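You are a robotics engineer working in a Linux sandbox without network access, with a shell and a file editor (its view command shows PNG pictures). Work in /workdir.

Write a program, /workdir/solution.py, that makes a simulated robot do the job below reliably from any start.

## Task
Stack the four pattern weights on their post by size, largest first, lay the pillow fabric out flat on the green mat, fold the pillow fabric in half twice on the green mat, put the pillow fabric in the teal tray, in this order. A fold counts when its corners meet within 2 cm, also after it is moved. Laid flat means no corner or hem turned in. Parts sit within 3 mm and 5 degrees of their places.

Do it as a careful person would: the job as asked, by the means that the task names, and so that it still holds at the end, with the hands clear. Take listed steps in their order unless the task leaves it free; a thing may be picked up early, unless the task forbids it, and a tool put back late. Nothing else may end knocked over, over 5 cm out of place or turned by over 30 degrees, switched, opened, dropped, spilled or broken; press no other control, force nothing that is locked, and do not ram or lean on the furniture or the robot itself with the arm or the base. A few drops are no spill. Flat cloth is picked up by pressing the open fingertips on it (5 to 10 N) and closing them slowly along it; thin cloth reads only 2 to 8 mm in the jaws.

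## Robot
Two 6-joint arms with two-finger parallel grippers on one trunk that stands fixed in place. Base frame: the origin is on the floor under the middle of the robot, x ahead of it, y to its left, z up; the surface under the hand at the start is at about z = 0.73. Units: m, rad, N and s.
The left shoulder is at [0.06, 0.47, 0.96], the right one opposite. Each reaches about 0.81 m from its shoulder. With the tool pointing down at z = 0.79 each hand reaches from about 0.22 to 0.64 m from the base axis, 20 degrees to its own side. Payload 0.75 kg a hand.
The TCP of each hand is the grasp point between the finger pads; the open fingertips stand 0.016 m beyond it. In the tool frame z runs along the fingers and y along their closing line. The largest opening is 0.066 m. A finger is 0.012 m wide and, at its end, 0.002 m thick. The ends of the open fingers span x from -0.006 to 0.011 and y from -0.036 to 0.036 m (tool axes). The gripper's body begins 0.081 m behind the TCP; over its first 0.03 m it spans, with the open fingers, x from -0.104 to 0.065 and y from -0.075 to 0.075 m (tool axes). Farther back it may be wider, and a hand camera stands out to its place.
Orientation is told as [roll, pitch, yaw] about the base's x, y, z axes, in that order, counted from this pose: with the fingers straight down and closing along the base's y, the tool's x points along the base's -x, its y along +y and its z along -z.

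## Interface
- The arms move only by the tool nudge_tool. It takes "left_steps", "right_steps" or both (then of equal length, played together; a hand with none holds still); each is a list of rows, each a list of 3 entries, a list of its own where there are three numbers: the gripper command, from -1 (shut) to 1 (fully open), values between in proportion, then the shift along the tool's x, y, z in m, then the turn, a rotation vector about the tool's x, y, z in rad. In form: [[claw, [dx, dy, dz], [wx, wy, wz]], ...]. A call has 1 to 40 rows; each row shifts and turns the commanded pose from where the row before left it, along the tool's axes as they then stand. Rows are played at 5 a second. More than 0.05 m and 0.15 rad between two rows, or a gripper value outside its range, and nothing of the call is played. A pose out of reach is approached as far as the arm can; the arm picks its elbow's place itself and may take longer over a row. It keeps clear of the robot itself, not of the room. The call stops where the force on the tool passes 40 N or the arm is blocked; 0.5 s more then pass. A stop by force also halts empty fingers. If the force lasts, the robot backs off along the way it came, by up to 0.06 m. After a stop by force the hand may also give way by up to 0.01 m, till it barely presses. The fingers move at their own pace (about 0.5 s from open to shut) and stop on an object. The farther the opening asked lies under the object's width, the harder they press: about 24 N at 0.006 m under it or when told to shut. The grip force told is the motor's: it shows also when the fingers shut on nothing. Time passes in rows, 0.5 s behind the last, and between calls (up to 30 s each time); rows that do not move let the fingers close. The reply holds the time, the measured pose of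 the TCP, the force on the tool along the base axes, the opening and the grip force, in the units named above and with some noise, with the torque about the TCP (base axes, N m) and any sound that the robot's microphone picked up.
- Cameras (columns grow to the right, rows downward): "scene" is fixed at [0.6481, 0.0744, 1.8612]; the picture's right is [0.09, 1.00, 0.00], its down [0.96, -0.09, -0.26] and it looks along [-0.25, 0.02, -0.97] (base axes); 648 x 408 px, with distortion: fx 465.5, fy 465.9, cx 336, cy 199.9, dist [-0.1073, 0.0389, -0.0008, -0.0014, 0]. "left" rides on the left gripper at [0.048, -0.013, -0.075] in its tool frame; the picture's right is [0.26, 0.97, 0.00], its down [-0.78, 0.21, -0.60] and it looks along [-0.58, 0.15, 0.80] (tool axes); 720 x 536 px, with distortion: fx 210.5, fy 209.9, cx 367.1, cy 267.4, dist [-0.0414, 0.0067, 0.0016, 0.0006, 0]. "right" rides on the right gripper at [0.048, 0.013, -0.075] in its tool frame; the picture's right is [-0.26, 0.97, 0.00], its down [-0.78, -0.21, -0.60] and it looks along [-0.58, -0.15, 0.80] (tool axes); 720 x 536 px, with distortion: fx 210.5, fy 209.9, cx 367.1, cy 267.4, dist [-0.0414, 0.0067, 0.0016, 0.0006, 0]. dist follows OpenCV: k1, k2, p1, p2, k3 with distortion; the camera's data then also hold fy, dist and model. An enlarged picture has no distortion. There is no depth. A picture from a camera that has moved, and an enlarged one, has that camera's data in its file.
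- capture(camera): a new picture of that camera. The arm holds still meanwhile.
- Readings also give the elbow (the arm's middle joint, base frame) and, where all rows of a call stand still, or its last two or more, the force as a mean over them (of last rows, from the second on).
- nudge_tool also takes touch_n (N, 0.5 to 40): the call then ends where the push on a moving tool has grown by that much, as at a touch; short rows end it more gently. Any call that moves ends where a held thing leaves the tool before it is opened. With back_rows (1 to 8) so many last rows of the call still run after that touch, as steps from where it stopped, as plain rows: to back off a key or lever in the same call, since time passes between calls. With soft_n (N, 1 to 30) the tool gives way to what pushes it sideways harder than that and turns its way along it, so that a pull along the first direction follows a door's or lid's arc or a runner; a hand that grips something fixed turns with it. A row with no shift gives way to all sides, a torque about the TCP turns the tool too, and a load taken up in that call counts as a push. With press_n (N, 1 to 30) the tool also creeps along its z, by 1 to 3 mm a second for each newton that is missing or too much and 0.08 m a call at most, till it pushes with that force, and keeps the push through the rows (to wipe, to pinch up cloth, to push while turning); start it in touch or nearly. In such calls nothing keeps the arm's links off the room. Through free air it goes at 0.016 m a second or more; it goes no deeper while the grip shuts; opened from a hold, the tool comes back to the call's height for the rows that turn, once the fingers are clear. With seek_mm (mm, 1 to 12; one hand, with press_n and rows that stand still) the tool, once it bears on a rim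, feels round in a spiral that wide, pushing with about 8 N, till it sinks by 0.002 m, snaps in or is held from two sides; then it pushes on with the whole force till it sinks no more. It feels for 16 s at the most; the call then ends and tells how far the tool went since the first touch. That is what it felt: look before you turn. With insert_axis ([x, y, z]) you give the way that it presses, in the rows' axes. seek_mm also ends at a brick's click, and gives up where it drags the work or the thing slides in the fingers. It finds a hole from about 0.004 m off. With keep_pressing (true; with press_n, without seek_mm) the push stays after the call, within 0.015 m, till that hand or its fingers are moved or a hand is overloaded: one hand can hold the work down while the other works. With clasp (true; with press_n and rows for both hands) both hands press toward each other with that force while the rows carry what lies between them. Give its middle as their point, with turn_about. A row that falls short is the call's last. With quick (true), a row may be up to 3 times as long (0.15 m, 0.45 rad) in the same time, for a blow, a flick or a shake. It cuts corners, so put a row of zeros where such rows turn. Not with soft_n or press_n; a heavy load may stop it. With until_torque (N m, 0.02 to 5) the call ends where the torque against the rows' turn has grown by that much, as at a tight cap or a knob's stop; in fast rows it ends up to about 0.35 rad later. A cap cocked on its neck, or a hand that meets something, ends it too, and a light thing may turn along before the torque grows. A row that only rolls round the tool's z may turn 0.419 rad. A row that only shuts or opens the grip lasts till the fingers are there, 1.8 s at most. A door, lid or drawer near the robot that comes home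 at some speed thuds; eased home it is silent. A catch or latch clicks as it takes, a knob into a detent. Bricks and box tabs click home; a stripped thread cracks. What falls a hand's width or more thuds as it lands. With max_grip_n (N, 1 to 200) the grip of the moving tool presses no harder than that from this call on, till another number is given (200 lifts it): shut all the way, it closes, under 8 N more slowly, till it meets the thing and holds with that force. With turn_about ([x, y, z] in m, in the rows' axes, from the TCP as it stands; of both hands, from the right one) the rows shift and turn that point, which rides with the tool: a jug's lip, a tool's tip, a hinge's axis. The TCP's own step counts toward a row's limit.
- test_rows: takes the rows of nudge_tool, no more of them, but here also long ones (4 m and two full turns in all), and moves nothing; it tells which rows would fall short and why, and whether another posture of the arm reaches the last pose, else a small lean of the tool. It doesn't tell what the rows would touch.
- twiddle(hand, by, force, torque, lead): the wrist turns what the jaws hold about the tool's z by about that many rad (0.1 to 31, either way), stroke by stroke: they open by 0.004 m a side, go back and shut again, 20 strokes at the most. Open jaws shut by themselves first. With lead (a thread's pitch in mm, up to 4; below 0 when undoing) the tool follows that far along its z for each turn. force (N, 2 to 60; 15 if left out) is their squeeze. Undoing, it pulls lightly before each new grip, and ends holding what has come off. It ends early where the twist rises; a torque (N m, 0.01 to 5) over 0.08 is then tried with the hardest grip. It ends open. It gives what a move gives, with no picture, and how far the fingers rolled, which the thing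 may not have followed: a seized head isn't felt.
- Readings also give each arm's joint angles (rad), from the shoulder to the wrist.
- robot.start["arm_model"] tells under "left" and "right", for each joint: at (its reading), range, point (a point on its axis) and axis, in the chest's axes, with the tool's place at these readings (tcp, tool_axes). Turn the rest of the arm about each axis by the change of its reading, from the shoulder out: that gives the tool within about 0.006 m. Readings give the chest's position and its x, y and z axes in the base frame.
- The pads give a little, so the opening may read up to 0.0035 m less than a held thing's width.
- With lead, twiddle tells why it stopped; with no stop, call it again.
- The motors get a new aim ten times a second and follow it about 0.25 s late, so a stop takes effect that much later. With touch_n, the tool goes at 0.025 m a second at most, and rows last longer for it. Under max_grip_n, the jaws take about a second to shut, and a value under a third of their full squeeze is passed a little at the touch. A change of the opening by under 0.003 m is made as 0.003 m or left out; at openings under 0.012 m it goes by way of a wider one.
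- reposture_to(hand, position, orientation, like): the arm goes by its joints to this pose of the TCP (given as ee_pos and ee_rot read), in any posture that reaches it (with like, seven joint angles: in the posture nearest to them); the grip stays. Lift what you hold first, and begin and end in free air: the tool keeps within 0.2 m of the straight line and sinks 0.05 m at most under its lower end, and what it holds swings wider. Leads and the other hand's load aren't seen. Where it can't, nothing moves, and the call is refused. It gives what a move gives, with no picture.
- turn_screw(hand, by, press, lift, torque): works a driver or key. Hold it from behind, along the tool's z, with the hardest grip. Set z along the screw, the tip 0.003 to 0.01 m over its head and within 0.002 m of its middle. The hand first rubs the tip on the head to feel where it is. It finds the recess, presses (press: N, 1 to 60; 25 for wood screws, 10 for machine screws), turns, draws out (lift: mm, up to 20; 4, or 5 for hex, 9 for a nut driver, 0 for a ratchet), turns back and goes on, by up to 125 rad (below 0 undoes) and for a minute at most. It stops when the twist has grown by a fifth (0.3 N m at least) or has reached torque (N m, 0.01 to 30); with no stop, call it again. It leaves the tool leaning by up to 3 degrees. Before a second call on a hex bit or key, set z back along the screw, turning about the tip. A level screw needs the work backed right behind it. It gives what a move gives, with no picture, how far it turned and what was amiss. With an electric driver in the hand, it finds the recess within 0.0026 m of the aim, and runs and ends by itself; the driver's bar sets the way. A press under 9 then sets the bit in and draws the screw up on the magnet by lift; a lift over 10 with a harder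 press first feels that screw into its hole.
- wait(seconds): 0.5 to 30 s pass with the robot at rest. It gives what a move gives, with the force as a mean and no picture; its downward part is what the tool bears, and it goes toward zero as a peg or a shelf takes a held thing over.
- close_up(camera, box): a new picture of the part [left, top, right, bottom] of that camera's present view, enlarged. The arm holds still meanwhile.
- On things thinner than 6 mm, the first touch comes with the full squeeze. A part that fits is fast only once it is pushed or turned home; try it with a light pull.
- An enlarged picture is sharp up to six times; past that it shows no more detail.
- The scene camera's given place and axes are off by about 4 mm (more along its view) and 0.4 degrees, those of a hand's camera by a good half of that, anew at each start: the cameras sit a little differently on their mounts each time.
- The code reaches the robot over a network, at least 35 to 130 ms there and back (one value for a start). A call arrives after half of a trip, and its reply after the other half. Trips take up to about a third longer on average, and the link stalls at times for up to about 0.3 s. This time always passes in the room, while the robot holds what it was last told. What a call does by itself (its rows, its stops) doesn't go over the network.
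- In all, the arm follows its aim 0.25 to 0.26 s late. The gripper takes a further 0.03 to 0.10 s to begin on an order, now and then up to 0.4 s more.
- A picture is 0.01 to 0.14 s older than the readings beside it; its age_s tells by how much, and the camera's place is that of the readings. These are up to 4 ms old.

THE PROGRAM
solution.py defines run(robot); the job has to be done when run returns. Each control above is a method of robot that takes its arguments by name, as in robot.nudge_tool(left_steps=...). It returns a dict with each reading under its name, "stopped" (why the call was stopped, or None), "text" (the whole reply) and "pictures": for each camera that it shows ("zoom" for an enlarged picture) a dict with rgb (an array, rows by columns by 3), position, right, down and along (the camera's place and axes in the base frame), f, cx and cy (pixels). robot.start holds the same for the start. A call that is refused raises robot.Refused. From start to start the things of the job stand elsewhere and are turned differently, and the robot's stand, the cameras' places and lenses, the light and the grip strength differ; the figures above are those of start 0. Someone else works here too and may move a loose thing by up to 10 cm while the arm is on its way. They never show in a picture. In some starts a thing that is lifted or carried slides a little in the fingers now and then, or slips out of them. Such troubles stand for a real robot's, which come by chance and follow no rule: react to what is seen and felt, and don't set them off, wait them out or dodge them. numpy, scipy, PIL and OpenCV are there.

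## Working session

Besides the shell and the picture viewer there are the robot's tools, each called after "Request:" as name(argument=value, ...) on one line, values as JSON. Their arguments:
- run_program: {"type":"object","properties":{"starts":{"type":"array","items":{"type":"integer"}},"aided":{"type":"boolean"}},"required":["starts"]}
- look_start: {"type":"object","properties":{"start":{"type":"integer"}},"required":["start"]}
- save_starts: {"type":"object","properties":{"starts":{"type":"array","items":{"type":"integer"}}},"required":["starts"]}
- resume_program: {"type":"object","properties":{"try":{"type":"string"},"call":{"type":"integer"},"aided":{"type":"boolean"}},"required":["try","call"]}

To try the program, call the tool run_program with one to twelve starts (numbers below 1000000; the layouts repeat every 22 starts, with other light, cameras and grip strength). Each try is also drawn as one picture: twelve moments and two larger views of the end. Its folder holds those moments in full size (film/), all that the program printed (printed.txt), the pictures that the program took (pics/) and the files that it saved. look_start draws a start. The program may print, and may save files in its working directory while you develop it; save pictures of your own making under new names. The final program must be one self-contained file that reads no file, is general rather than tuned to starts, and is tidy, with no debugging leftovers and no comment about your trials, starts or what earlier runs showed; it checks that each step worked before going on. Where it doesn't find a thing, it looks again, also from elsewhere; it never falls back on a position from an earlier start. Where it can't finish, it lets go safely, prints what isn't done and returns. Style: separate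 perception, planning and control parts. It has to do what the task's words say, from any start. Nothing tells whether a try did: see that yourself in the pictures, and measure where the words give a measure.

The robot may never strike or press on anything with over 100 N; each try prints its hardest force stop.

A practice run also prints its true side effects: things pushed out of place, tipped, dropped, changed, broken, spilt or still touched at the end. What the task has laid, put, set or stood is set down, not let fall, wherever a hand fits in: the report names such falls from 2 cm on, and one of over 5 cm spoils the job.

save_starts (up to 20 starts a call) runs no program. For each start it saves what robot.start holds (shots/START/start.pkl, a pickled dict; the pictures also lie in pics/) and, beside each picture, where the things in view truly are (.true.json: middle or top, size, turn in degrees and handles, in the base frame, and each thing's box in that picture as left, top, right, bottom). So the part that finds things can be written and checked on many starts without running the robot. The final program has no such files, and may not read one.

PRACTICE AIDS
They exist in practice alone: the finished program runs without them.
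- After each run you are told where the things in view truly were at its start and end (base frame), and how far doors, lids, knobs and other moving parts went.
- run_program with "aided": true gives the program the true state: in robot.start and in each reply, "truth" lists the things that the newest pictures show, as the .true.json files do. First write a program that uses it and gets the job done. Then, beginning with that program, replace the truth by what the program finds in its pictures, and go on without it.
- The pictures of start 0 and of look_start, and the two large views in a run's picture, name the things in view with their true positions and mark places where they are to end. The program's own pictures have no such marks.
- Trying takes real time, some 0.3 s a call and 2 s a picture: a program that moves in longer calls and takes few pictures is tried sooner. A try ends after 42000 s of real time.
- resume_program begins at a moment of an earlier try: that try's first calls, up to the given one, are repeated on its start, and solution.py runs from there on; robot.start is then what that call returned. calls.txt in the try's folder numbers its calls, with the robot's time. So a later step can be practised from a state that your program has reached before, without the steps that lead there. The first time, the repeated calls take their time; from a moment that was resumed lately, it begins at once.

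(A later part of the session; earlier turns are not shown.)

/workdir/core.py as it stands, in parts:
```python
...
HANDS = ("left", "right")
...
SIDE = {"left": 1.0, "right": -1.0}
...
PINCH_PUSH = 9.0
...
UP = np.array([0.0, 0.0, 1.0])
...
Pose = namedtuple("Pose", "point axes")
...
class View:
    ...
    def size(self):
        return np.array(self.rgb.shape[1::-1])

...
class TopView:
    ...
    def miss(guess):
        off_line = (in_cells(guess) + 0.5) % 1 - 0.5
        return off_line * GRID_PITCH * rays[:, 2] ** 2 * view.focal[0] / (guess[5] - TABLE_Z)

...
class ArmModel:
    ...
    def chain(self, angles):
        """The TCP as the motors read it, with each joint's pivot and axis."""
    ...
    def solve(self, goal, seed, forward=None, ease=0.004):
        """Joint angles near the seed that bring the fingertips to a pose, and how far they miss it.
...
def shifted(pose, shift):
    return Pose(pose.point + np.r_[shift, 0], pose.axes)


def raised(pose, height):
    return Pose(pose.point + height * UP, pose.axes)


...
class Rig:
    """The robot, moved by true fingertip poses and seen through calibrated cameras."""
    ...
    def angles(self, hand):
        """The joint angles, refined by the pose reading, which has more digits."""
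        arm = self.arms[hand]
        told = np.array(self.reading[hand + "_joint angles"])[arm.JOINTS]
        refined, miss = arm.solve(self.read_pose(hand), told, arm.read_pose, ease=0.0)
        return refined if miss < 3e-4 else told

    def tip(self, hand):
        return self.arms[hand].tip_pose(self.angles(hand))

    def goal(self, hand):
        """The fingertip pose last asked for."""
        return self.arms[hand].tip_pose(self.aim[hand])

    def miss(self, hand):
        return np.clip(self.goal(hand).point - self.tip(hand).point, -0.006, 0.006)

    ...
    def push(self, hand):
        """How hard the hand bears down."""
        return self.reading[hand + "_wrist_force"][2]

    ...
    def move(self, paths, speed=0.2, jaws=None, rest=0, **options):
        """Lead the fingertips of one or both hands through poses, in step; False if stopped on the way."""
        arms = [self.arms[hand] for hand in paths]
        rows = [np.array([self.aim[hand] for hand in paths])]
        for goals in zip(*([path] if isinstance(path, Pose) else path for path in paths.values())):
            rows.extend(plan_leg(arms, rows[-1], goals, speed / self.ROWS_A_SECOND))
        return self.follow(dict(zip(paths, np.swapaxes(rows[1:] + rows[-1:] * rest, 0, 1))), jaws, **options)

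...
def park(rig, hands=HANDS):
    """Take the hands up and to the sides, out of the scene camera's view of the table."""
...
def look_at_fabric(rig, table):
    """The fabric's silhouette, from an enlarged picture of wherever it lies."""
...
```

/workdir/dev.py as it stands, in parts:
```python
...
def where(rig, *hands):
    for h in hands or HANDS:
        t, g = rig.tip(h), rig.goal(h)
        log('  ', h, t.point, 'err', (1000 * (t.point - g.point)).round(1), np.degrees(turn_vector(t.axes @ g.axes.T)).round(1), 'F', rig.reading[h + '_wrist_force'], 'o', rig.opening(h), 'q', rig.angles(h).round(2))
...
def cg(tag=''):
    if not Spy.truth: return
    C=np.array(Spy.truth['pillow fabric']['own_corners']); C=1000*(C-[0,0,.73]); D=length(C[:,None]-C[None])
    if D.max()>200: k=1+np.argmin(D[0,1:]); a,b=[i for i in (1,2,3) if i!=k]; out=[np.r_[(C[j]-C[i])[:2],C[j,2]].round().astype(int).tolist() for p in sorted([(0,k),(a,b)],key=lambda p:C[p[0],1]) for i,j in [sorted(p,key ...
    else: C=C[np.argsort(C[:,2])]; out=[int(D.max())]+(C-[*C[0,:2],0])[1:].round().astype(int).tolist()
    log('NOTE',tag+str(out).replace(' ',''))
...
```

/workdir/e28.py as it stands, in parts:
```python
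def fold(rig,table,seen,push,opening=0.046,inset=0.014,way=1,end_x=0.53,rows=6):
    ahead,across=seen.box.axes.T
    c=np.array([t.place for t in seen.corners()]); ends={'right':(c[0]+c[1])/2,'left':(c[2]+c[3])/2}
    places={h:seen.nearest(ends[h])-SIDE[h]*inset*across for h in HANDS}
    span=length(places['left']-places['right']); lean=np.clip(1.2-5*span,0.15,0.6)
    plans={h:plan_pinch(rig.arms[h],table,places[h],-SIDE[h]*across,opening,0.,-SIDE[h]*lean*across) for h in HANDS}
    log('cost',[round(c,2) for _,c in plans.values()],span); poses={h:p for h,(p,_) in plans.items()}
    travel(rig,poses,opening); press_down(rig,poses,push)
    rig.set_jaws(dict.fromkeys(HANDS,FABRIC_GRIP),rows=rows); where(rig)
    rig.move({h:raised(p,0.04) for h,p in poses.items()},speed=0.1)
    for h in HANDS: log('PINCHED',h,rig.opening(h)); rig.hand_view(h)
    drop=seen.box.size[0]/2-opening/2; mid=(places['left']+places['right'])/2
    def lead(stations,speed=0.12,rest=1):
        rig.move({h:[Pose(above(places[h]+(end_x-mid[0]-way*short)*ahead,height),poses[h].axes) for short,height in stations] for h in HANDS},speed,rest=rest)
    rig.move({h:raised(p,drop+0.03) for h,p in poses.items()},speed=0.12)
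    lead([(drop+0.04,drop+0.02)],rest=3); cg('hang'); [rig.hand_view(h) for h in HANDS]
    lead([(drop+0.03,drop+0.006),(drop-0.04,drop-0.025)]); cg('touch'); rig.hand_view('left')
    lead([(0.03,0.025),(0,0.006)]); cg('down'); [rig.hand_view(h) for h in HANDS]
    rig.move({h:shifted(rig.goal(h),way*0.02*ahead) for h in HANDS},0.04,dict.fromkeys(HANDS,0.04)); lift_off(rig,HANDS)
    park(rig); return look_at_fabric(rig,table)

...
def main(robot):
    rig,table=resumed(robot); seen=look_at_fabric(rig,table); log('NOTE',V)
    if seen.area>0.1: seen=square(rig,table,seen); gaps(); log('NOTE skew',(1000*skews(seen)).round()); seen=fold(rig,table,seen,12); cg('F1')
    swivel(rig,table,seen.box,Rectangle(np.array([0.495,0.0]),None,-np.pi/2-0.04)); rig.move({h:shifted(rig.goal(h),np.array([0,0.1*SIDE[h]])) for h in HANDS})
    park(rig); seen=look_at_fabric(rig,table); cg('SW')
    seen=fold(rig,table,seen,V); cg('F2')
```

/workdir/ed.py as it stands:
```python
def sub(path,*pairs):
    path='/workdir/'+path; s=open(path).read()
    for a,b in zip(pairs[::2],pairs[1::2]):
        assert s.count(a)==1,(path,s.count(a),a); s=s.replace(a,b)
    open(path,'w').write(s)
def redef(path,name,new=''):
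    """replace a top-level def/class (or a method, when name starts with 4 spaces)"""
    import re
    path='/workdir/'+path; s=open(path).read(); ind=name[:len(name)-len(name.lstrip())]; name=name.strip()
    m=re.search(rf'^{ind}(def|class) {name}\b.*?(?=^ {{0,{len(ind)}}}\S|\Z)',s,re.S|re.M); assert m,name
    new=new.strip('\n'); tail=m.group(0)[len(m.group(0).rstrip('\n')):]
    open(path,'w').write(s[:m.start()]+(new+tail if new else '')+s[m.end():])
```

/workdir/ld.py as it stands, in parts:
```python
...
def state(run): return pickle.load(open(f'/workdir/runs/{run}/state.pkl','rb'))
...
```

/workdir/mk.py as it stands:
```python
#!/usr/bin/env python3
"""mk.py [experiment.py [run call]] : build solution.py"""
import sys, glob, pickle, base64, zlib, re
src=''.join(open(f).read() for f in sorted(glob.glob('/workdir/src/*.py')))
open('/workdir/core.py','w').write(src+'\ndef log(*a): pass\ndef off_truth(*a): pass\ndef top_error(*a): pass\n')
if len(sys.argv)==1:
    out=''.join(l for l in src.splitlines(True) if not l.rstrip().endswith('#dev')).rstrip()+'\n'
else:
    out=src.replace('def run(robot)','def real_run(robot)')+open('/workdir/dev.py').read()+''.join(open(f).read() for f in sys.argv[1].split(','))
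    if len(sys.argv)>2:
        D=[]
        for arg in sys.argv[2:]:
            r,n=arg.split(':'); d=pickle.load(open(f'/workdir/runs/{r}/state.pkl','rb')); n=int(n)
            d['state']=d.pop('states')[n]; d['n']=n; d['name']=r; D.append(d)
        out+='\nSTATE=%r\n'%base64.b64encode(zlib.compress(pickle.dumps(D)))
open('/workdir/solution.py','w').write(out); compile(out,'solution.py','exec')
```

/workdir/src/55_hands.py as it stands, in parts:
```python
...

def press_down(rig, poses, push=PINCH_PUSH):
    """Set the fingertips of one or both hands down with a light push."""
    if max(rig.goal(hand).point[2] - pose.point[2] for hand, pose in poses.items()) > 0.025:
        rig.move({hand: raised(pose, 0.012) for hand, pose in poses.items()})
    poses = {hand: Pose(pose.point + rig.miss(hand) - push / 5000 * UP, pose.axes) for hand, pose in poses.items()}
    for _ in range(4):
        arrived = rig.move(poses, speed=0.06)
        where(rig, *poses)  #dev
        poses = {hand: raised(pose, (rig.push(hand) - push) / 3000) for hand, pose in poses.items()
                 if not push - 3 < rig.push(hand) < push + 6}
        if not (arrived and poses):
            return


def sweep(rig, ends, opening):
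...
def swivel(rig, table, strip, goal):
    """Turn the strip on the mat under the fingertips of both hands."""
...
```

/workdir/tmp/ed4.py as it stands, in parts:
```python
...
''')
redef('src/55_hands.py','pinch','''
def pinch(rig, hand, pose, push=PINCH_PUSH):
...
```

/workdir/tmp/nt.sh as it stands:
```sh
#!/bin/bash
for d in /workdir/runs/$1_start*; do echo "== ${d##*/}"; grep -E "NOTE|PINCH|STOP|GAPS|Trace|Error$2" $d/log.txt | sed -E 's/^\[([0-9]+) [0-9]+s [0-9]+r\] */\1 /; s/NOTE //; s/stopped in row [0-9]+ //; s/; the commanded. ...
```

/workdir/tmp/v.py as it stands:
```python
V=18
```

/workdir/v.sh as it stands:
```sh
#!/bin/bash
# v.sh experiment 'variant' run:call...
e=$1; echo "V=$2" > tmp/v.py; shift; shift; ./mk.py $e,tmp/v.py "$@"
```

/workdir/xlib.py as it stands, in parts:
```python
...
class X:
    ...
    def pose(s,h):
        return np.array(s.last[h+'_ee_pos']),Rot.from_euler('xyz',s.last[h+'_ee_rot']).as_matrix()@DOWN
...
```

View /workdir/tmp/a.png

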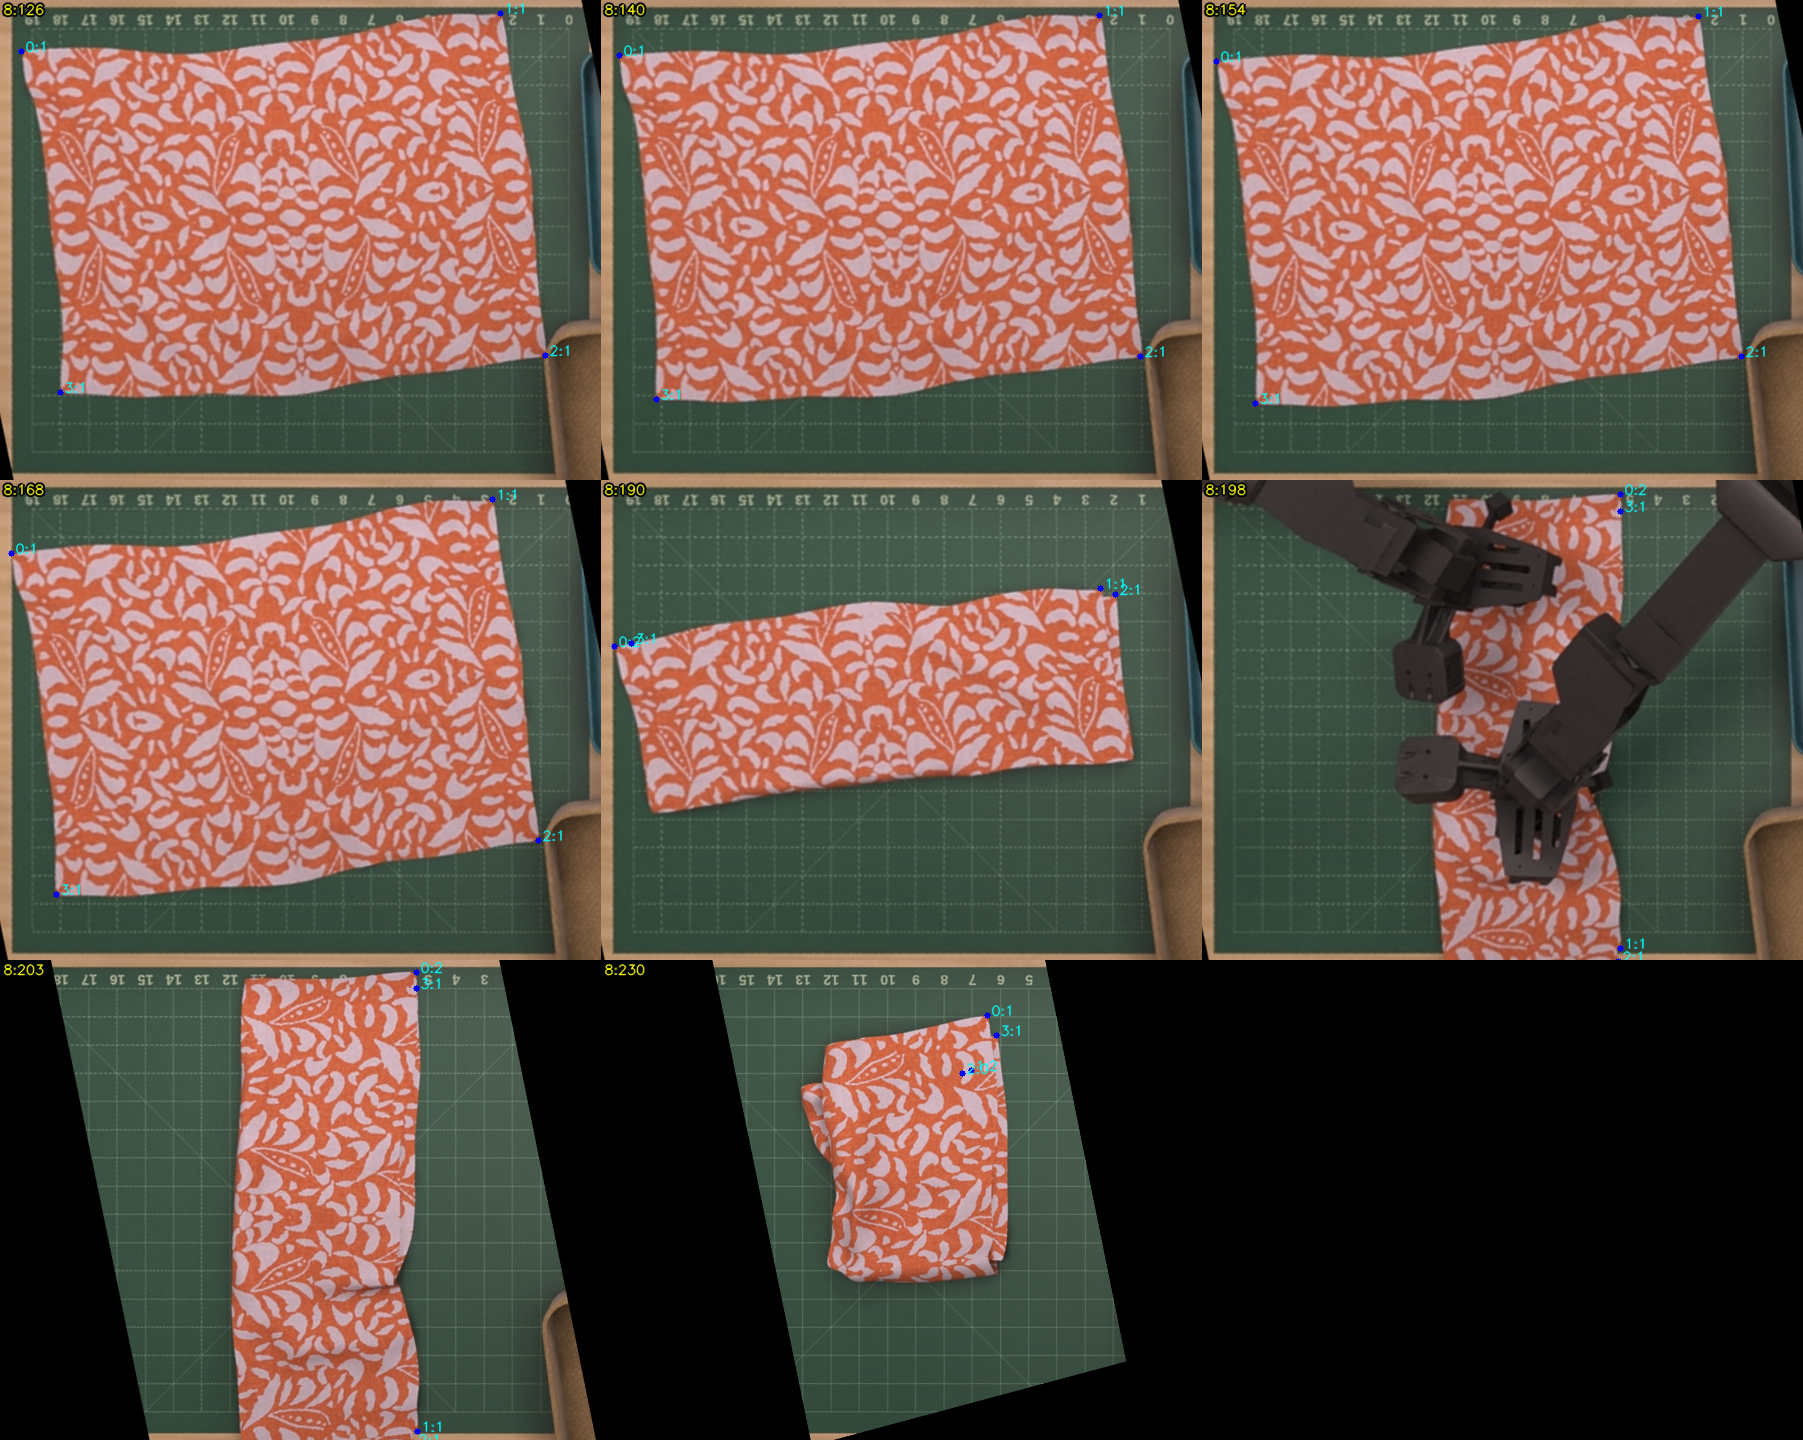

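```bash
cd /workdir && grep -A14 "NOTE SW" runs/040_start8/log.txt | cut -c1-190; R=0.25 python3 tmp/hv.py 040 4 8:204-226
```

```text
[203 248s 317r] NOTE SW[[-15,0,2],[12,-3,1]]
[203 248s 317r] cost [np.float64(0.0), np.float64(0.0)] 0.1353354316639299
[206 254s 327r]    left [0.4936 0.0639 0.7349] err [2.2 0.1 3.9] [-0.  -0.3  0.2] F [-4.7, 4.6, 6.8] o 0.0462 q [ 0.62  0.94  1.22  0.6   0.8  -1.35]
[206 254s 327r]    right [ 0.5066 -0.067   0.7354] err [1.8 0.8 2.9] [ 0.1 -0.1 -0.3] F [-4.8, -3.7, 7.3] o 0.0462 q [ 0.58  0.95  1.21  0.66  0.8  -1.41]
[207 255s 333r]    left [0.4947 0.0622 0.7345] err [ 3.3 -1.6  7.2] [-0.4 -0.4  0.6] F [-4.1, 4.1, 9.6] o 0.0462 q [ 0.62  0.95  1.21  0.61  0.8  -1.35]
[207 255s 333r]    right [ 0.509  -0.0647  0.7353] err [4.2 3.1 6.3] [ 0.4 -0.3 -0.4] F [-5.1, -4.7, 10.0] o 0.0462 q [ 0.58  0.96  1.19  0.66  0.8  -1.41]
[208 256s 339r]    left [0.4954 0.0613 0.7347] err [ 4.  -2.5 10.1] [-0.6 -0.4  0.6] F [-4.6, 3.3, 11.8] o 0.0462 q [ 0.62  0.95  1.21  0.62  0.8  -1.35]
[208 256s 339r]    right [ 0.5097 -0.0638  0.7353] err [4.9 3.9 9. ] [ 0.7 -0.3 -0.7] F [-4.3, -4.0, 11.5] o 0.0462 q [ 0.58  0.96  1.19  0.67  0.79 -1.41]
[209 257s 345r]    left [0.4956 0.0606 0.7346] err [ 4.2 -3.2 12.1] [-0.8 -0.4  0.7] F [-4.4, 5.1, 13.7] o 0.0462 q [ 0.62  0.95  1.21  0.62  0.79 -1.35]
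[209 257s 345r]    right [ 0.5107 -0.0632  0.7352] err [ 5.9  4.6 11.1] [ 1.  -0.4 -0.9] F [-4.7, -4.8, 13.7] o 0.0462 q [ 0.58  0.96  1.19  0.67  0.79 -1.41]
[210 260s 365r]    >> nudge_tool ['stopped in row 5 (right hand): the held thing left the tool; the commanded pose is now the measured one']
[210 260s 365r] STOP stopped in row 5 (right hand): the held thing left the tool; the commanded pose is now the measured one
[211 261s 372r]    left [0.4956 0.058  0.7349] err [ 4.2 -5.7 12.4] [-1.1 -0.9  0. ] F [-2.1, 1.2, 8.1] o 0.0037 q [ 0.62  0.95  1.2   0.63  0.79 -1.37]
[211 261s 372r]    right [ 0.5112 -0.0605  0.7355] err [ 6.4  7.2 11.3] [ 1.1 -1.4  0.1] F [-0.7, 0.7, 7.9] o 0.0023 q [ 0.58  0.96  1.19  0.68  0.78 -1.43]
[212 262s 378r] PINCHED left 0.0037
```

View /workdir/tmp/a.png

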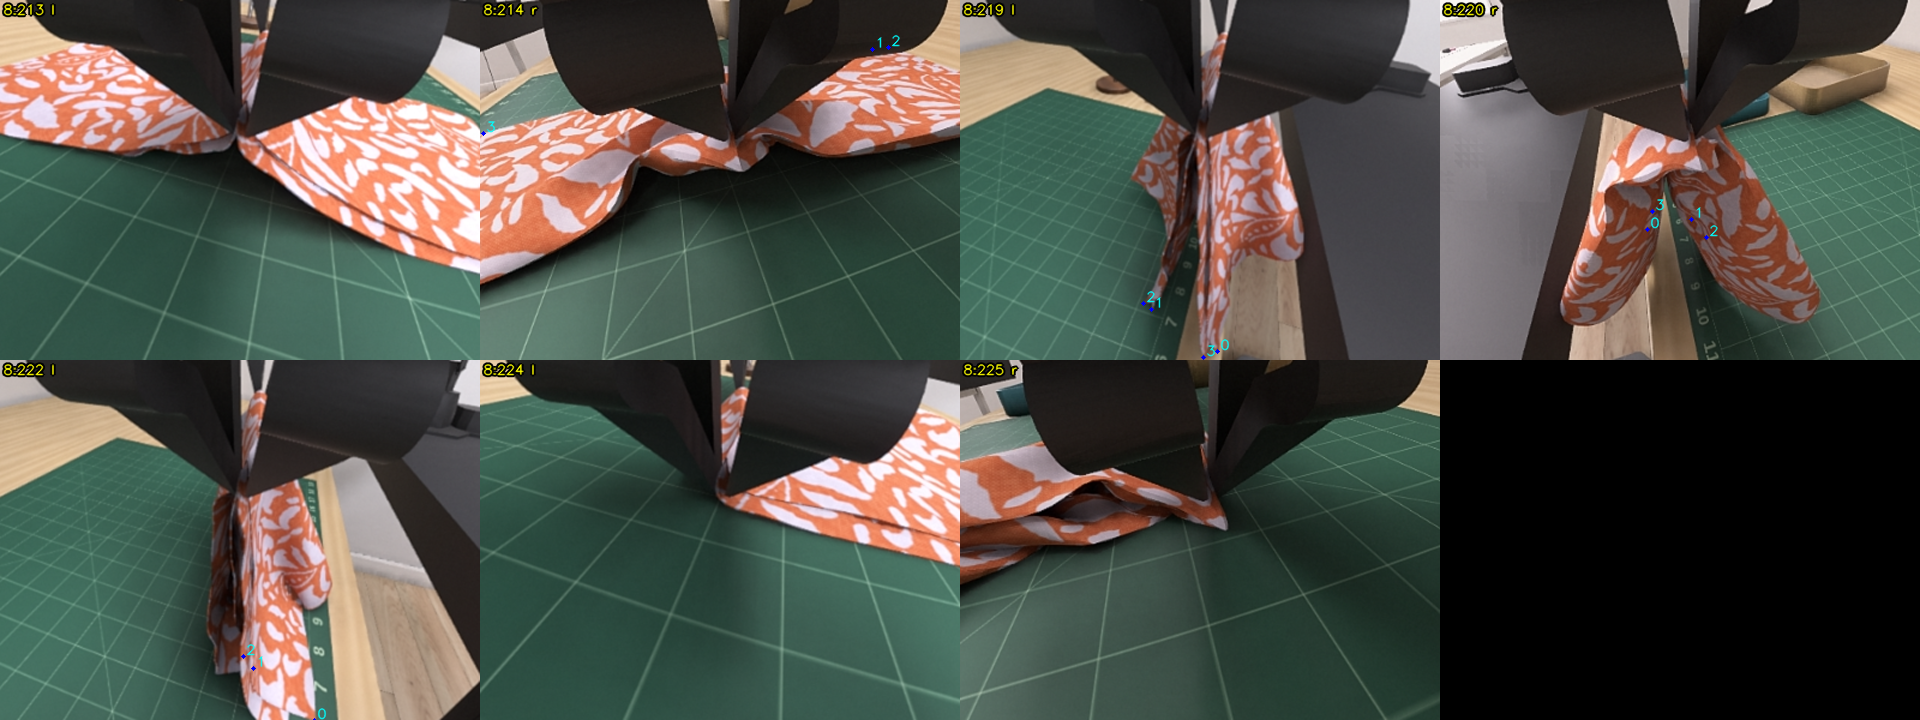

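```bash
cd /workdir && sed -n 1,108p src/30_arm.py
```

```text
# ======================================================================== planning

class ArmModel:
    """One arm's kinematics, both as its motors read and as it truly stands."""

    JOINTS = [0, 1, 3, 4, 5, 6]
    LEAST_ELBOW_BEND = 0.45
    # Expected size of each error: joint zeros, sag per lever, base shift and turn, camera shift and turn.
    ERROR_SIZES = np.repeat([0.015, 0.05, 0.02, 0.01, 0.015, 0.002, 0.003], [3, 3, 6, 3, 3, 3, 3])

    def __init__(self, told, chest):
        self.zero = np.array(told["at"])[self.JOINTS]
        self.limits = np.array(told["range"])[self.JOINTS].T + [[0.025], [-0.025]]
        self.limits[0, 2] = self.LEAST_ELBOW_BEND
        self.pivots = chest.point + np.array(told["point"])[self.JOINTS] @ chest.axes.T
        self.spindles = unit(np.array(told["axis"])[self.JOINTS] @ chest.axes.T)
        self.tool = Pose(chest.point + chest.axes @ told["tcp"],
                         turn(turn_vector(chest.axes @ np.array(told["tool_axes"]).T)))
        self.shoulder = self.pivots[1]
        self.hand_length = length(self.tool.point - self.pivots[4]) + FINGERTIP[2]
        self.errors = np.zeros(len(self.ERROR_SIZES))
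        self.mount = None
        self.sightings = []

    def chain(self, angles):
        """The TCP as the motors read it, with each joint's pivot and axis."""
        axes, shift, pivots, spindles = np.eye(3), np.zeros(3), [], []
        for pivot, spindle, angle in zip(self.pivots, self.spindles, angles - self.zero):
            pivots.append(axes @ pivot + shift)
            spindles.append(axes @ spindle)
            axes = axes @ turn(spindle * angle)
            shift = pivots[-1] - axes @ pivot
        return Pose(axes @ self.tool.point + shift, axes @ self.tool.axes), np.array(pivots), np.array(spindles)

    def read_pose(self, angles):
        return self.chain(angles)[0]

    def tip_pose(self, angles, errors=None):
        """The true pose of the point between the fingertips."""
        errors = self.errors if errors is None else errors
        tool, pivots, spindles = self.chain(angles)
        arms = (tool.point + pivots[4]) / 2 - pivots
        levers = spindles[:, 1] * arms[:, 0] - spindles[:, 0] * arms[:, 1]
        tool = self.read_pose(angles + errors[:6] + errors[6:12] * levers)
        base = turn(errors[15:18])
        tip = tool.point + tool.axes @ FINGERTIP
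        return Pose(self.shoulder + errors[12:15] + base @ (tip - self.shoulder), base @ tool.axes)

    def camera_pose(self, angles, errors=None):
        errors = self.errors if errors is None else errors
        tip = self.tip_pose(angles, errors)
        return Pose(tip.point + tip.axes @ (self.mount.point + errors[18:21]),
                    tip.axes @ turn(errors[21:]) @ self.mount.axes)

    def calibrate(self, angles, camera):
        """Add one true pose of the hand's camera, and fit the errors to all poses so far."""
        self.sightings.append((angles, camera))

        def misfit(scaled):
            parts = [scaled]
            for posture, seen in self.sightings:
                model = self.camera_pose(posture, scaled * self.ERROR_SIZES)
                miss = np.r_[(model.point - seen.point) / 3e-4, turn_vector(model.axes @ seen.axes.T) / 1e-3]
                parts.append(miss / (1 + miss @ miss / 25) ** 0.25)
            return np.concatenate(parts)

        fit = least_squares(misfit, self.errors / self.ERROR_SIZES, method="lm", ftol=1e-4)
        self.errors = fit.x * self.ERROR_SIZES

    def solve(self, goal, seed, forward=None, ease=0.004):
        """Joint angles near the seed that bring the fingertips to a pose, and how far they miss it.

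        The ease trades a little of the hand's lean for a quiet forearm where the wrist is straight."""
        forward = forward or self.tip_pose
        angles = np.array(seed, float)
        weights = np.repeat([1.0, 0.1], 3)
        roll = ease * np.eye(6)[3]
        for _ in range(40):
            pose = forward(angles)
            miss = weights * np.r_[goal.point - pose.point, turn_vector(goal.axes @ pose.axes.T)]
            _, pivots, spindles = self.chain(angles)
            slopes = np.vstack([weights[:, None] * np.c_[np.cross(spindles, pose.point - pivots), spindles].T, roll])
            for _ in range(2):
                step = np.linalg.solve(slopes.T @ slopes + 1e-5 * np.eye(6), slopes.T @ np.r_[miss, -roll @ angles])
                slopes[:, np.where(step > 0, angles >= self.limits[1], angles <= self.limits[0])] = 0
            moved = np.clip(angles + step * min(1, 0.4 / max(np.abs(step).max(), 1e-9)), *self.limits)
            if np.abs(moved - angles).max() < 1e-4:
                break
            angles = moved
        return angles, float(length(miss))

    def overreach(self, point, axes):
        """By how much the wrist would have to go beyond its reach."""
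        lowest = self.limits[1, 1] - 0.025
        stretched = [(lowest, bend) for bend in np.linspace(1.7, 0.7, 6)] + [(lowest - k / 6, 0.7) for k in range(1, 8)]
        tips = [self.tip_pose(np.array([bearing(self.outward(point)), lift, bend, 0, 0.5, 0])) for lift, bend in stretched]
        farthest = np.array([tip.point - self.hand_length * tip.axes[:, 2] for tip in tips]) - self.shoulder
        wrist = point - self.hand_length * axes[..., 2] - self.shoulder
        return length(wrist[..., :2]) - np.interp(wrist[..., 2], farthest[:, 2], length(farthest[:, :2]))

    def within(self, place, radius):
        """A place, drawn in toward the shoulder if it lies farther out than a radius."""
        return self.shoulder[:2] + self.outward(place) * min(radius, length(place[:2] - self.shoulder[:2]))

    def outward(self, place):
        return unit(np.asarray(place)[:2] - self.shoulder[:2])
```

```bash
cd /workdir && cat > tmp/kfit.py <<'E'
exec(open('/workdir/tmp/mock.py').read())
import glob
rows=[]
for run in ['039_start8','040_start8','038_start8','037_start8','031_start4','031_start7']:
    d=pickle.load(open(f'/workdir/runs/{run}/state.pkl','rb')); st=d['start']
    for p in st['pictures'].values(): p['rgb']=np.zeros(p['rgb'],np.uint8)
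    class R: start=st; Refused=Exception
    rig=Rig(R)
    for n,s in d['states'].items():
        s=pickle.loads(s); rig.reading=s['reading']
        for h,arm in rig.arms.items():
            if h in s['adrift']: continue
            q=rig.angles(h); qc=arm.solve(Pose(*s['command'][h]),q,arm.read_pose,ease=0.)[0]
            t,piv,sp=arm.chain(q); J=np.c_[np.cross(sp,t.point-piv),sp]; W=np.r_[rig.reading[h+'_wrist_force'],rig.reading[h+'_wrist_torque']]
            if np.abs(qc-q).max()<0.15 and abs(q[4])>0.5: rows.append(np.r_[q-qc,J@W,t.point[2]-.73,W[2]])
R_=np.array(rows); print(len(R_))
for name,m in (('all',R_[:,12]>0),('press',(R_[:,12]<0.04)&(R_[:,13]>6))):
  print(name,m.sum())
  for j in range(6):
    k,b=np.polyfit(R_[m,j],R_[m,6+j],1); print(j,'K',k.round(1),'b',b.round(2),'res',np.std(R_[m,6+j]-k*R_[m,j]-b).round(3),'range',np.percentile(R_[m,j],[2,50,98]))
E
python3 tmp/kfit.py
```

```text
1554
all 1554
0 K 45.7 b 0.05 res 0.319 range [-0.0096 -0.0002  0.0161]
1 K 57.0 b -1.07 res 1.237 range [-0.0087  0.0111  0.0389]
2 K 78.8 b -0.78 res 1.038 range [-0.0111  0.0073  0.0353]
3 K 14.8 b 0.02 res 0.164 range [-0.0086 -0.0001  0.0092]
4 K 0.5 b -0.0 res 0.927 range [-0.0145 -0.0005  0.0136]
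5 K 2.1 b 0.0 res 0.033 range [-0.0112 -0.0002  0.012 ]
press 159
0 K 56.1 b 0.06 res 0.321 range [-0.015  -0.0023  0.016 ]
1 K 0.9 b -3.44 res 1.568 range [-0.0144 -0.0013  0.0133]
2 K 96.7 b -1.27 res 1.305 range [-0.0137  0.0082  0.0214]
3 K 41.5 b 0.12 res 0.283 range [-0.0105 -0.0007  0.0098]
4 K 13.3 b 0.74 res 0.769 range [-0.0109  0.0029  0.0128]
5 K 3.9 b -0.0 res 0.04 range [-0.0108  0.0034  0.018 ]
```

```bash
cd /workdir && python3 - <<'E'
from ed import *
redef('src/55_hands.py','press_down','''
def press_down(rig, poses, push=PINCH_PUSH):
    """Set the fingertips of one or both hands down with a push. The soft arms creep aside under it, and are led back."""
    if max(rig.goal(hand).point[2] - pose.point[2] for hand, pose in poses.items()) > 0.025:
        rig.move({hand: raised(pose, 0.012) for hand, pose in poses.items()})
    aims = {hand: Pose(pose.point + rig.miss(hand) - push / 5000 * UP, pose.axes) for hand, pose in poses.items()}
    for stiffness in (3000, 1500, 1200, 1200):
        arrived = rig.move(aims, speed=0.06)
        where(rig, *aims)  #dev
        aims = {hand: raised(shifted(aim, (poses[hand].point - rig.tip(hand).point)[:2]), (rig.push(hand) - push) / stiffness)
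                for hand, aim in aims.items() if not push - 3 < rig.push(hand) < push + 6}
        if not (arrived and aims):
            return
''')
sub('e28.py',"def fold(rig,table,seen,push,opening=0.046,inset=0.014,","def fold(rig,table,seen,push,rinset=0.014,opening=0.046,inset=0.014,",
 "-SIDE[h]*inset*across for h in HANDS}","-SIDE[h]*(inset if h=='left' else rinset)*across for h in HANDS}",
 "seen=fold(rig,table,seen,V)","seen=fold(rig,table,seen,*V)",
 "    swivel(rig,table,seen.box,Rect","    if seen.box.size[1]>0.3: swivel(rig,table,seen.box,Rect",
 "for h in HANDS})\n    park(rig); seen=look_at_fabric(rig,table); cg('SW')","for h in HANDS}); park(rig); seen=look_at_fabric(rig,table); cg('SW')")
E
./v.sh e28.py '(18,0.004)' 039_start8:150
```

```text
(no output)
```

Request:
resume_program(try="039_start8", call=150, aided=true)

```text
start 8: the program ran to its end; ended at 229 s after 31 calls; force stops 0; side effects: none; picture: runs/041_start8/film.png
truly, at the start (base frame, m): weight post middle [0.56, -0.364, 0.772], turned -36.0 degrees; large pattern weight middle [0.422, -0.431, 0.744], turned -90.0 degrees; medium pattern weight middle [0.329, -0.364, 0.744], turned -90.0 degrees; small pattern weight middle [0.329, -0.442, 0.744], turned -90.0 degrees; tiny pattern weight middle [0.407, -0.353, 0.744], turned -172.0 degrees; pillow fabric middle [0.647, 0.311, 0.753], its own corners [[0.718, 0.412, 0.745], [0.546, 0.39, 0.739], [0.56, 0.217, 0.739], [0.761, 0.244, 0.747]], 28% lying open; green mat top [0.475, -0.025, 0.73], turned 90.0 degrees; fabric tray top [0.398, 0.363, 0.734], turned -87.0 degrees; pattern weight tray middle [0.375, -0.401, 0.736], turned -90.0 degrees
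truly, at the end (base frame, m): weight post middle [0.56, -0.364, 0.772], turned -36.0 degrees; large pattern weight middle [0.422, -0.431, 0.744], turned -90.0 degrees; medium pattern weight middle [0.329, -0.364, 0.744], turned -90.0 degrees; small pattern weight middle [0.329, -0.442, 0.744], turned -90.0 degrees; tiny pattern weight middle [0.407, -0.353, 0.744], turned -172.0 degrees; pillow fabric middle [0.408, 0.035, 0.739], its own corners [[0.337, 0.146, 0.731], [0.397, 0.101, 0.731], [0.324, 0.149, 0.731], [0.349, 0.128, 0.732]], 26% lying open; green mat top [0.475, -0.025, 0.73], turned 90.0 degrees; fabric tray top [0.398, 0.363, 0.734], turned -87.0 degrees; teal tray middle [0.398, 0.363, 0.75], turned -87.0 degrees; pattern weight tray middle [0.375, -0.401, 0.736], turned -90.0 degrees
```

```bash
cd /workdir && head -3 runs/041_start8/log.txt; ./v.sh e28.py '(18,0.038)' 039_start8:150
```

```text
[0 0s 126r] resumed 039_start8 150 [-0.3     0.0001 -0.0005  0.      0.0005  0.0008  0.0002]
[151 0s 126r] teal tray [0.4076 0.3642] 0.79 ('off', [1.6, -0.8], 0.75)
[151 0s 127r] basket [0.674  0.3113] 0.7 None
```

Request:
resume_program(try="039_start8", call=150, aided=true)

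```text
start 8: the program ran to its end; ended at 223 s after 28 calls; force stops 0; side effects: none; picture: runs/042_start8/film.png
truly, at the start (base frame, m): weight post middle [0.56, -0.364, 0.772], turned -36.0 degrees; large pattern weight middle [0.422, -0.431, 0.744], turned -90.0 degrees; medium pattern weight middle [0.329, -0.364, 0.744], turned -90.0 degrees; small pattern weight middle [0.329, -0.442, 0.744], turned -90.0 degrees; tiny pattern weight middle [0.407, -0.353, 0.744], turned -172.0 degrees; pillow fabric middle [0.647, 0.311, 0.753], its own corners [[0.718, 0.412, 0.745], [0.546, 0.39, 0.739], [0.56, 0.217, 0.739], [0.761, 0.244, 0.747]], 28% lying open; green mat top [0.475, -0.025, 0.73], turned 90.0 degrees; fabric tray top [0.398, 0.363, 0.734], turned -87.0 degrees; pattern weight tray middle [0.375, -0.401, 0.736], turned -90.0 degrees
truly, at the end (base frame, m): weight post middle [0.56, -0.364, 0.772], turned -36.0 degrees; large pattern weight middle [0.422, -0.431, 0.744], turned -90.0 degrees; medium pattern weight middle [0.329, -0.364, 0.744], turned -90.0 degrees; small pattern weight middle [0.329, -0.442, 0.744], turned -90.0 degrees; tiny pattern weight middle [0.407, -0.353, 0.744], turned -172.0 degrees; pillow fabric middle [0.426, -0.008, 0.736], its own corners [[0.319, 0.071, 0.735], [0.336, 0.058, 0.731], [0.327, 0.053, 0.731], [0.332, 0.071, 0.731]], 27% lying open; green mat top [0.475, -0.025, 0.73], turned 90.0 degrees; fabric tray top [0.398, 0.363, 0.734], turned -87.0 degrees; teal tray middle [0.398, 0.363, 0.75], turned -87.0 degrees; pattern weight tray middle [0.375, -0.401, 0.736], turned -90.0 degrees
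```

```bash
cd /workdir && tmp/nt.sh '04[12]'; R=0.25 python3 tmp/hv.py 041 6 8:155-999 042:8:155-999
```

```text
== 041_start8
154 (18, 0.004)|162 STOP (right hand): LT|163 Pl0.0023|164 Pr0.0021|169 hang[136,[-61,-29,30],[-35,-33,40],[73,-44,49]]|172 touch[85,[-75,40,4],[-66,38,15],[-57,18,18]]|174 down[87,[59,-45,1],[-14,3,1],[12,-18,2]]|181 F2[87,[60,-45,1],[-13,3,1],[12,-18,2]]|
== 042_start8
154 (18, 0.038)|162 Pl0.003|163 Pr0.0023|166 hang[39,[-23,26,14],[-6,6,29],[-16,22,29]]|169 touch[34,[16,-30,1],[6,-32,1],[15,-6,1]]|171 down[24,[-9,-5,1],[-5,16,1],[-19,15,4]]|178 F2[21,[-9,-5,1],[-4,13,1],[-17,13,5]]|
```

View /workdir/tmp/a.png

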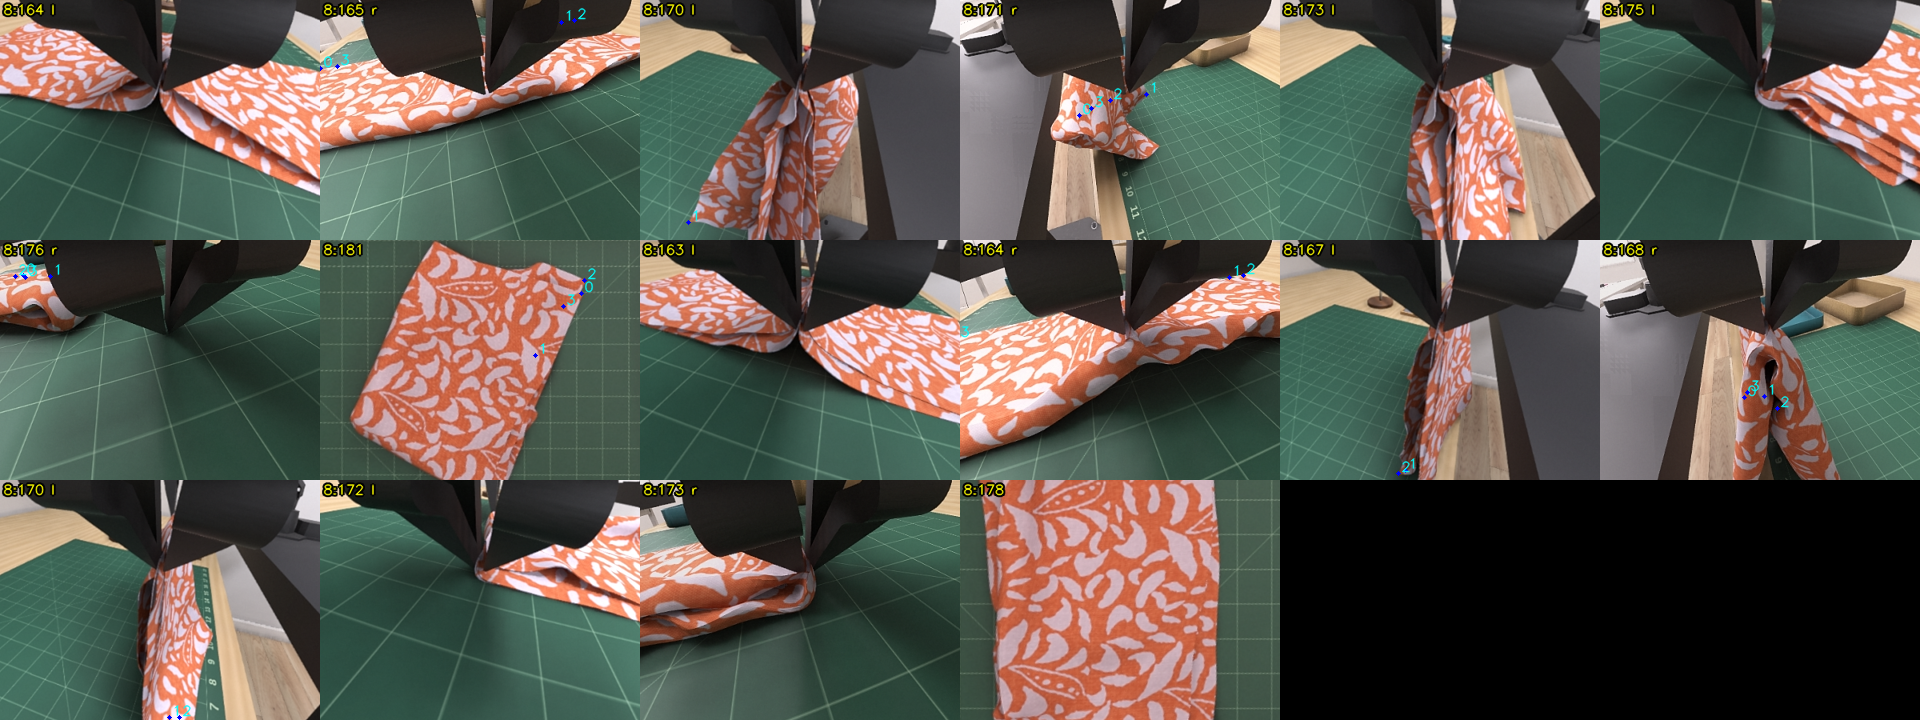

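```bash
cd /workdir && python3 - <<'E'
import json,glob
for s in range(22):
    T={}
    for f in glob.glob(f'shots/{s}/pics/*.true.json'):
        d=json.load(open(f)); d=d if isinstance(d,list) else d.get('things',d)
        for t in d: T[t['name']]=t
    g=lambda n:(T[n].get('centre') or T[n].get('top'))[:2]+[T[n].get('yaw')] if n in T else None
    print(s,'tray',g('teal tray'),'basket',g('remnant basket'),'fab',g('pillow fabric')[:2],'mat',g('green mat')[:2],'post',g('weight post')[:2])
E
sed -n '/^class Table/,$p' src/15_things.py; grep -n "def survey" -A22 src/*.py | cut -d- -f3-
```

```text
0 tray [0.39, 0.48, -93.0] basket None fab [0.685, 0.479] mat [0.475, 0.075] post [0.554, -0.252]
1 tray [0.37, 0.328, -85.0] basket None fab [0.647, 0.384] mat [0.475, -0.025] post [0.565, -0.33]
2 tray [0.383, 0.321, -81.0] basket None fab [0.696, 0.342] mat [0.475, -0.025] post [0.533, -0.404]
3 tray [0.384, 0.413, -91.0] basket [0.681, 0.48, -80.0] fab [0.679, 0.483] mat [0.475, 0.075] post [0.569, -0.28]
4 tray [0.368, 0.356, -88.0] basket None fab [0.63, 0.399] mat [0.475, -0.025] post [0.562, -0.352]
5 tray None basket None fab [0.681, 0.433] mat [0.475, 0.025] post [0.574, -0.277]
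6 tray [0.366, 0.381, -96.0] basket None fab [0.656, 0.328] mat [0.475, -0.025] post [0.544, -0.309]
7 tray [0.394, 0.366, -94.0] basket [0.65, 0.315, -100.0] fab [0.65, 0.318] mat [0.475, -0.025] post [0.573, -0.366]
8 tray None basket None fab [0.647, 0.311] mat [0.475, -0.025] post [0.56, -0.364]
9 tray None basket None fab [0.633, 0.353] mat [0.475, -0.025] post [0.588, -0.411]
10 tray [0.407, 0.382, -88.0] basket None fab [0.664, 0.413] mat [0.525, 0.025] post [0.583, -0.274]
11 tray [0.379, 0.34, -80.0] basket None fab [0.659, 0.388] mat [0.475, -0.025] post [0.55, -0.311]
12 tray [0.406, 0.435, -88.0] basket None fab [0.657, 0.45] mat [0.525, 0.025] post [0.611, -0.281]
13 tray [0.357, 0.369, -91.0] basket None fab [0.607, 0.377] mat [0.475, -0.025] post [0.573, -0.384]
14 tray [0.37, 0.39, -90.0] basket None fab [0.627, 0.394] mat [0.475, -0.025] post [0.538, -0.327]
15 tray None basket None fab [0.671, 0.464] mat [0.475, 0.025] post [0.581, -0.327]
16 tray [0.37, 0.356, -90.0] basket None fab [0.684, 0.364] mat [0.475, -0.025] post [0.544, -0.306]
17 tray [0.365, 0.376, -93.0] basket None fab [0.654, 0.332] mat [0.475, -0.025] post [0.508, -0.39]
18 tray None basket None fab [0.634, 0.409] mat [0.475, -0.025] post [0.583, -0.378]
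19 tray [0.358, 0.355, -89.0] basket None fab [0.664, 0.326] mat [0.475, -0.025] post [0.54, -0.35]
20 tray [0.377, 0.359, -86.0] basket [0.628, 0.34, -99.0] fab [0.628, 0.343] mat [0.475, -0.025] post [0.549, -0.414]
21 tray None basket None fab [0.693, 0.452] mat [0.475, 0.075] post [0.556, -0.243]
class Table:
    """Where things were last seen."""

    def __init__(self, mat):
        self.mat = mat
        self.post = None
        self.weights = {}
        self.vessels = {}

    @property
    def obstacles(self):
        post = [Obstacle(Rectangle(self.post, np.full(2, width), 0.0), height)
                for width, height in ((0.95 * POST_BASE_DIAMETER, POST_BASE_HEIGHT), (0.05, POST_HEIGHT))]
        return list(self.vessels.values()) + post

    def vessel_at(self, place):
        return next((name for name, vessel in self.vessels.items() if vessel.outline.depth(place) > 0), None)

    def floor_at(self, place):
        name = self.vessel_at(place)
        return VESSELS[name].floor if name else 0.0

    def see_post(self, view):
        near, spread = (self.mat.middle, 0.55) if self.post is None else (self.post, 0.2)
        seen = find_post(view, near, spread, 0.002)
        self.post = self.post if seen is None else seen

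    def see_vessel(self, view, name, near, spread=0.12):
        kind = VESSELS[name]
        rim, score = find_rim(view, near, spread, kind.rim_size, kind.height)
        log(name, rim.middle, round(score, 2), off_truth(name, rim.middle))  #dev
        if score > 0.4:
            self.vessels[name] = Obstacle(rim.grown(kind.wall / 2), kind.height)
        return score > 0.4

    def see_weight(self, view, diameter, near, spread, step=0.0007):
        """Look for a loose weight, in its tray or on the table."""
        middle, score = find_weight(view, diameter, near, spread, self.floor_at(near), step)
        middle, score = find_weight(view, diameter, middle, 0.015, self.floor_at(middle), step)
        log('weight', diameter, middle, round(score, 2), off_truth(diameter, middle))  #dev
        if score > 0.66:
            self.weights[diameter] = middle
        return score > 0.66


src/65_weights.py:1:def survey(rig, table):
    """Find the post, the trays and the basket, or see where they have got to."""
    for _ in range(3):
        view = rig.scene_view()
        table.see_post(view)
        guesses = {name: (vessel.outline.middle, 0.12) for name, vessel in table.vessels.items()}
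        if len(guesses) < len(VESSELS):
            fabric = fabric_extent(view)
            guesses = {"teal tray": (teal_patch(view), 0.08), "basket": (fabric and fabric.middle, 0.08),
                       "weight tray": (table.post, 0.35)}
        for name, (near, spread) in guesses.items():
            if near is not None:
                table.see_vessel(view, name, near, spread)
        if table.post is not None and len(table.vessels) == len(VESSELS):
            return
    raise StepFailed("the post, the trays and the basket are not all to be seen")


def seek_weight(rig, table, diameter):
    """Find a weight with the scene camera: first in its tray, then in ever wider rings around it."""
    park(rig, ["right"])
    survey(rig, table)
    tray = table.vessels["weight tray"].outline
```

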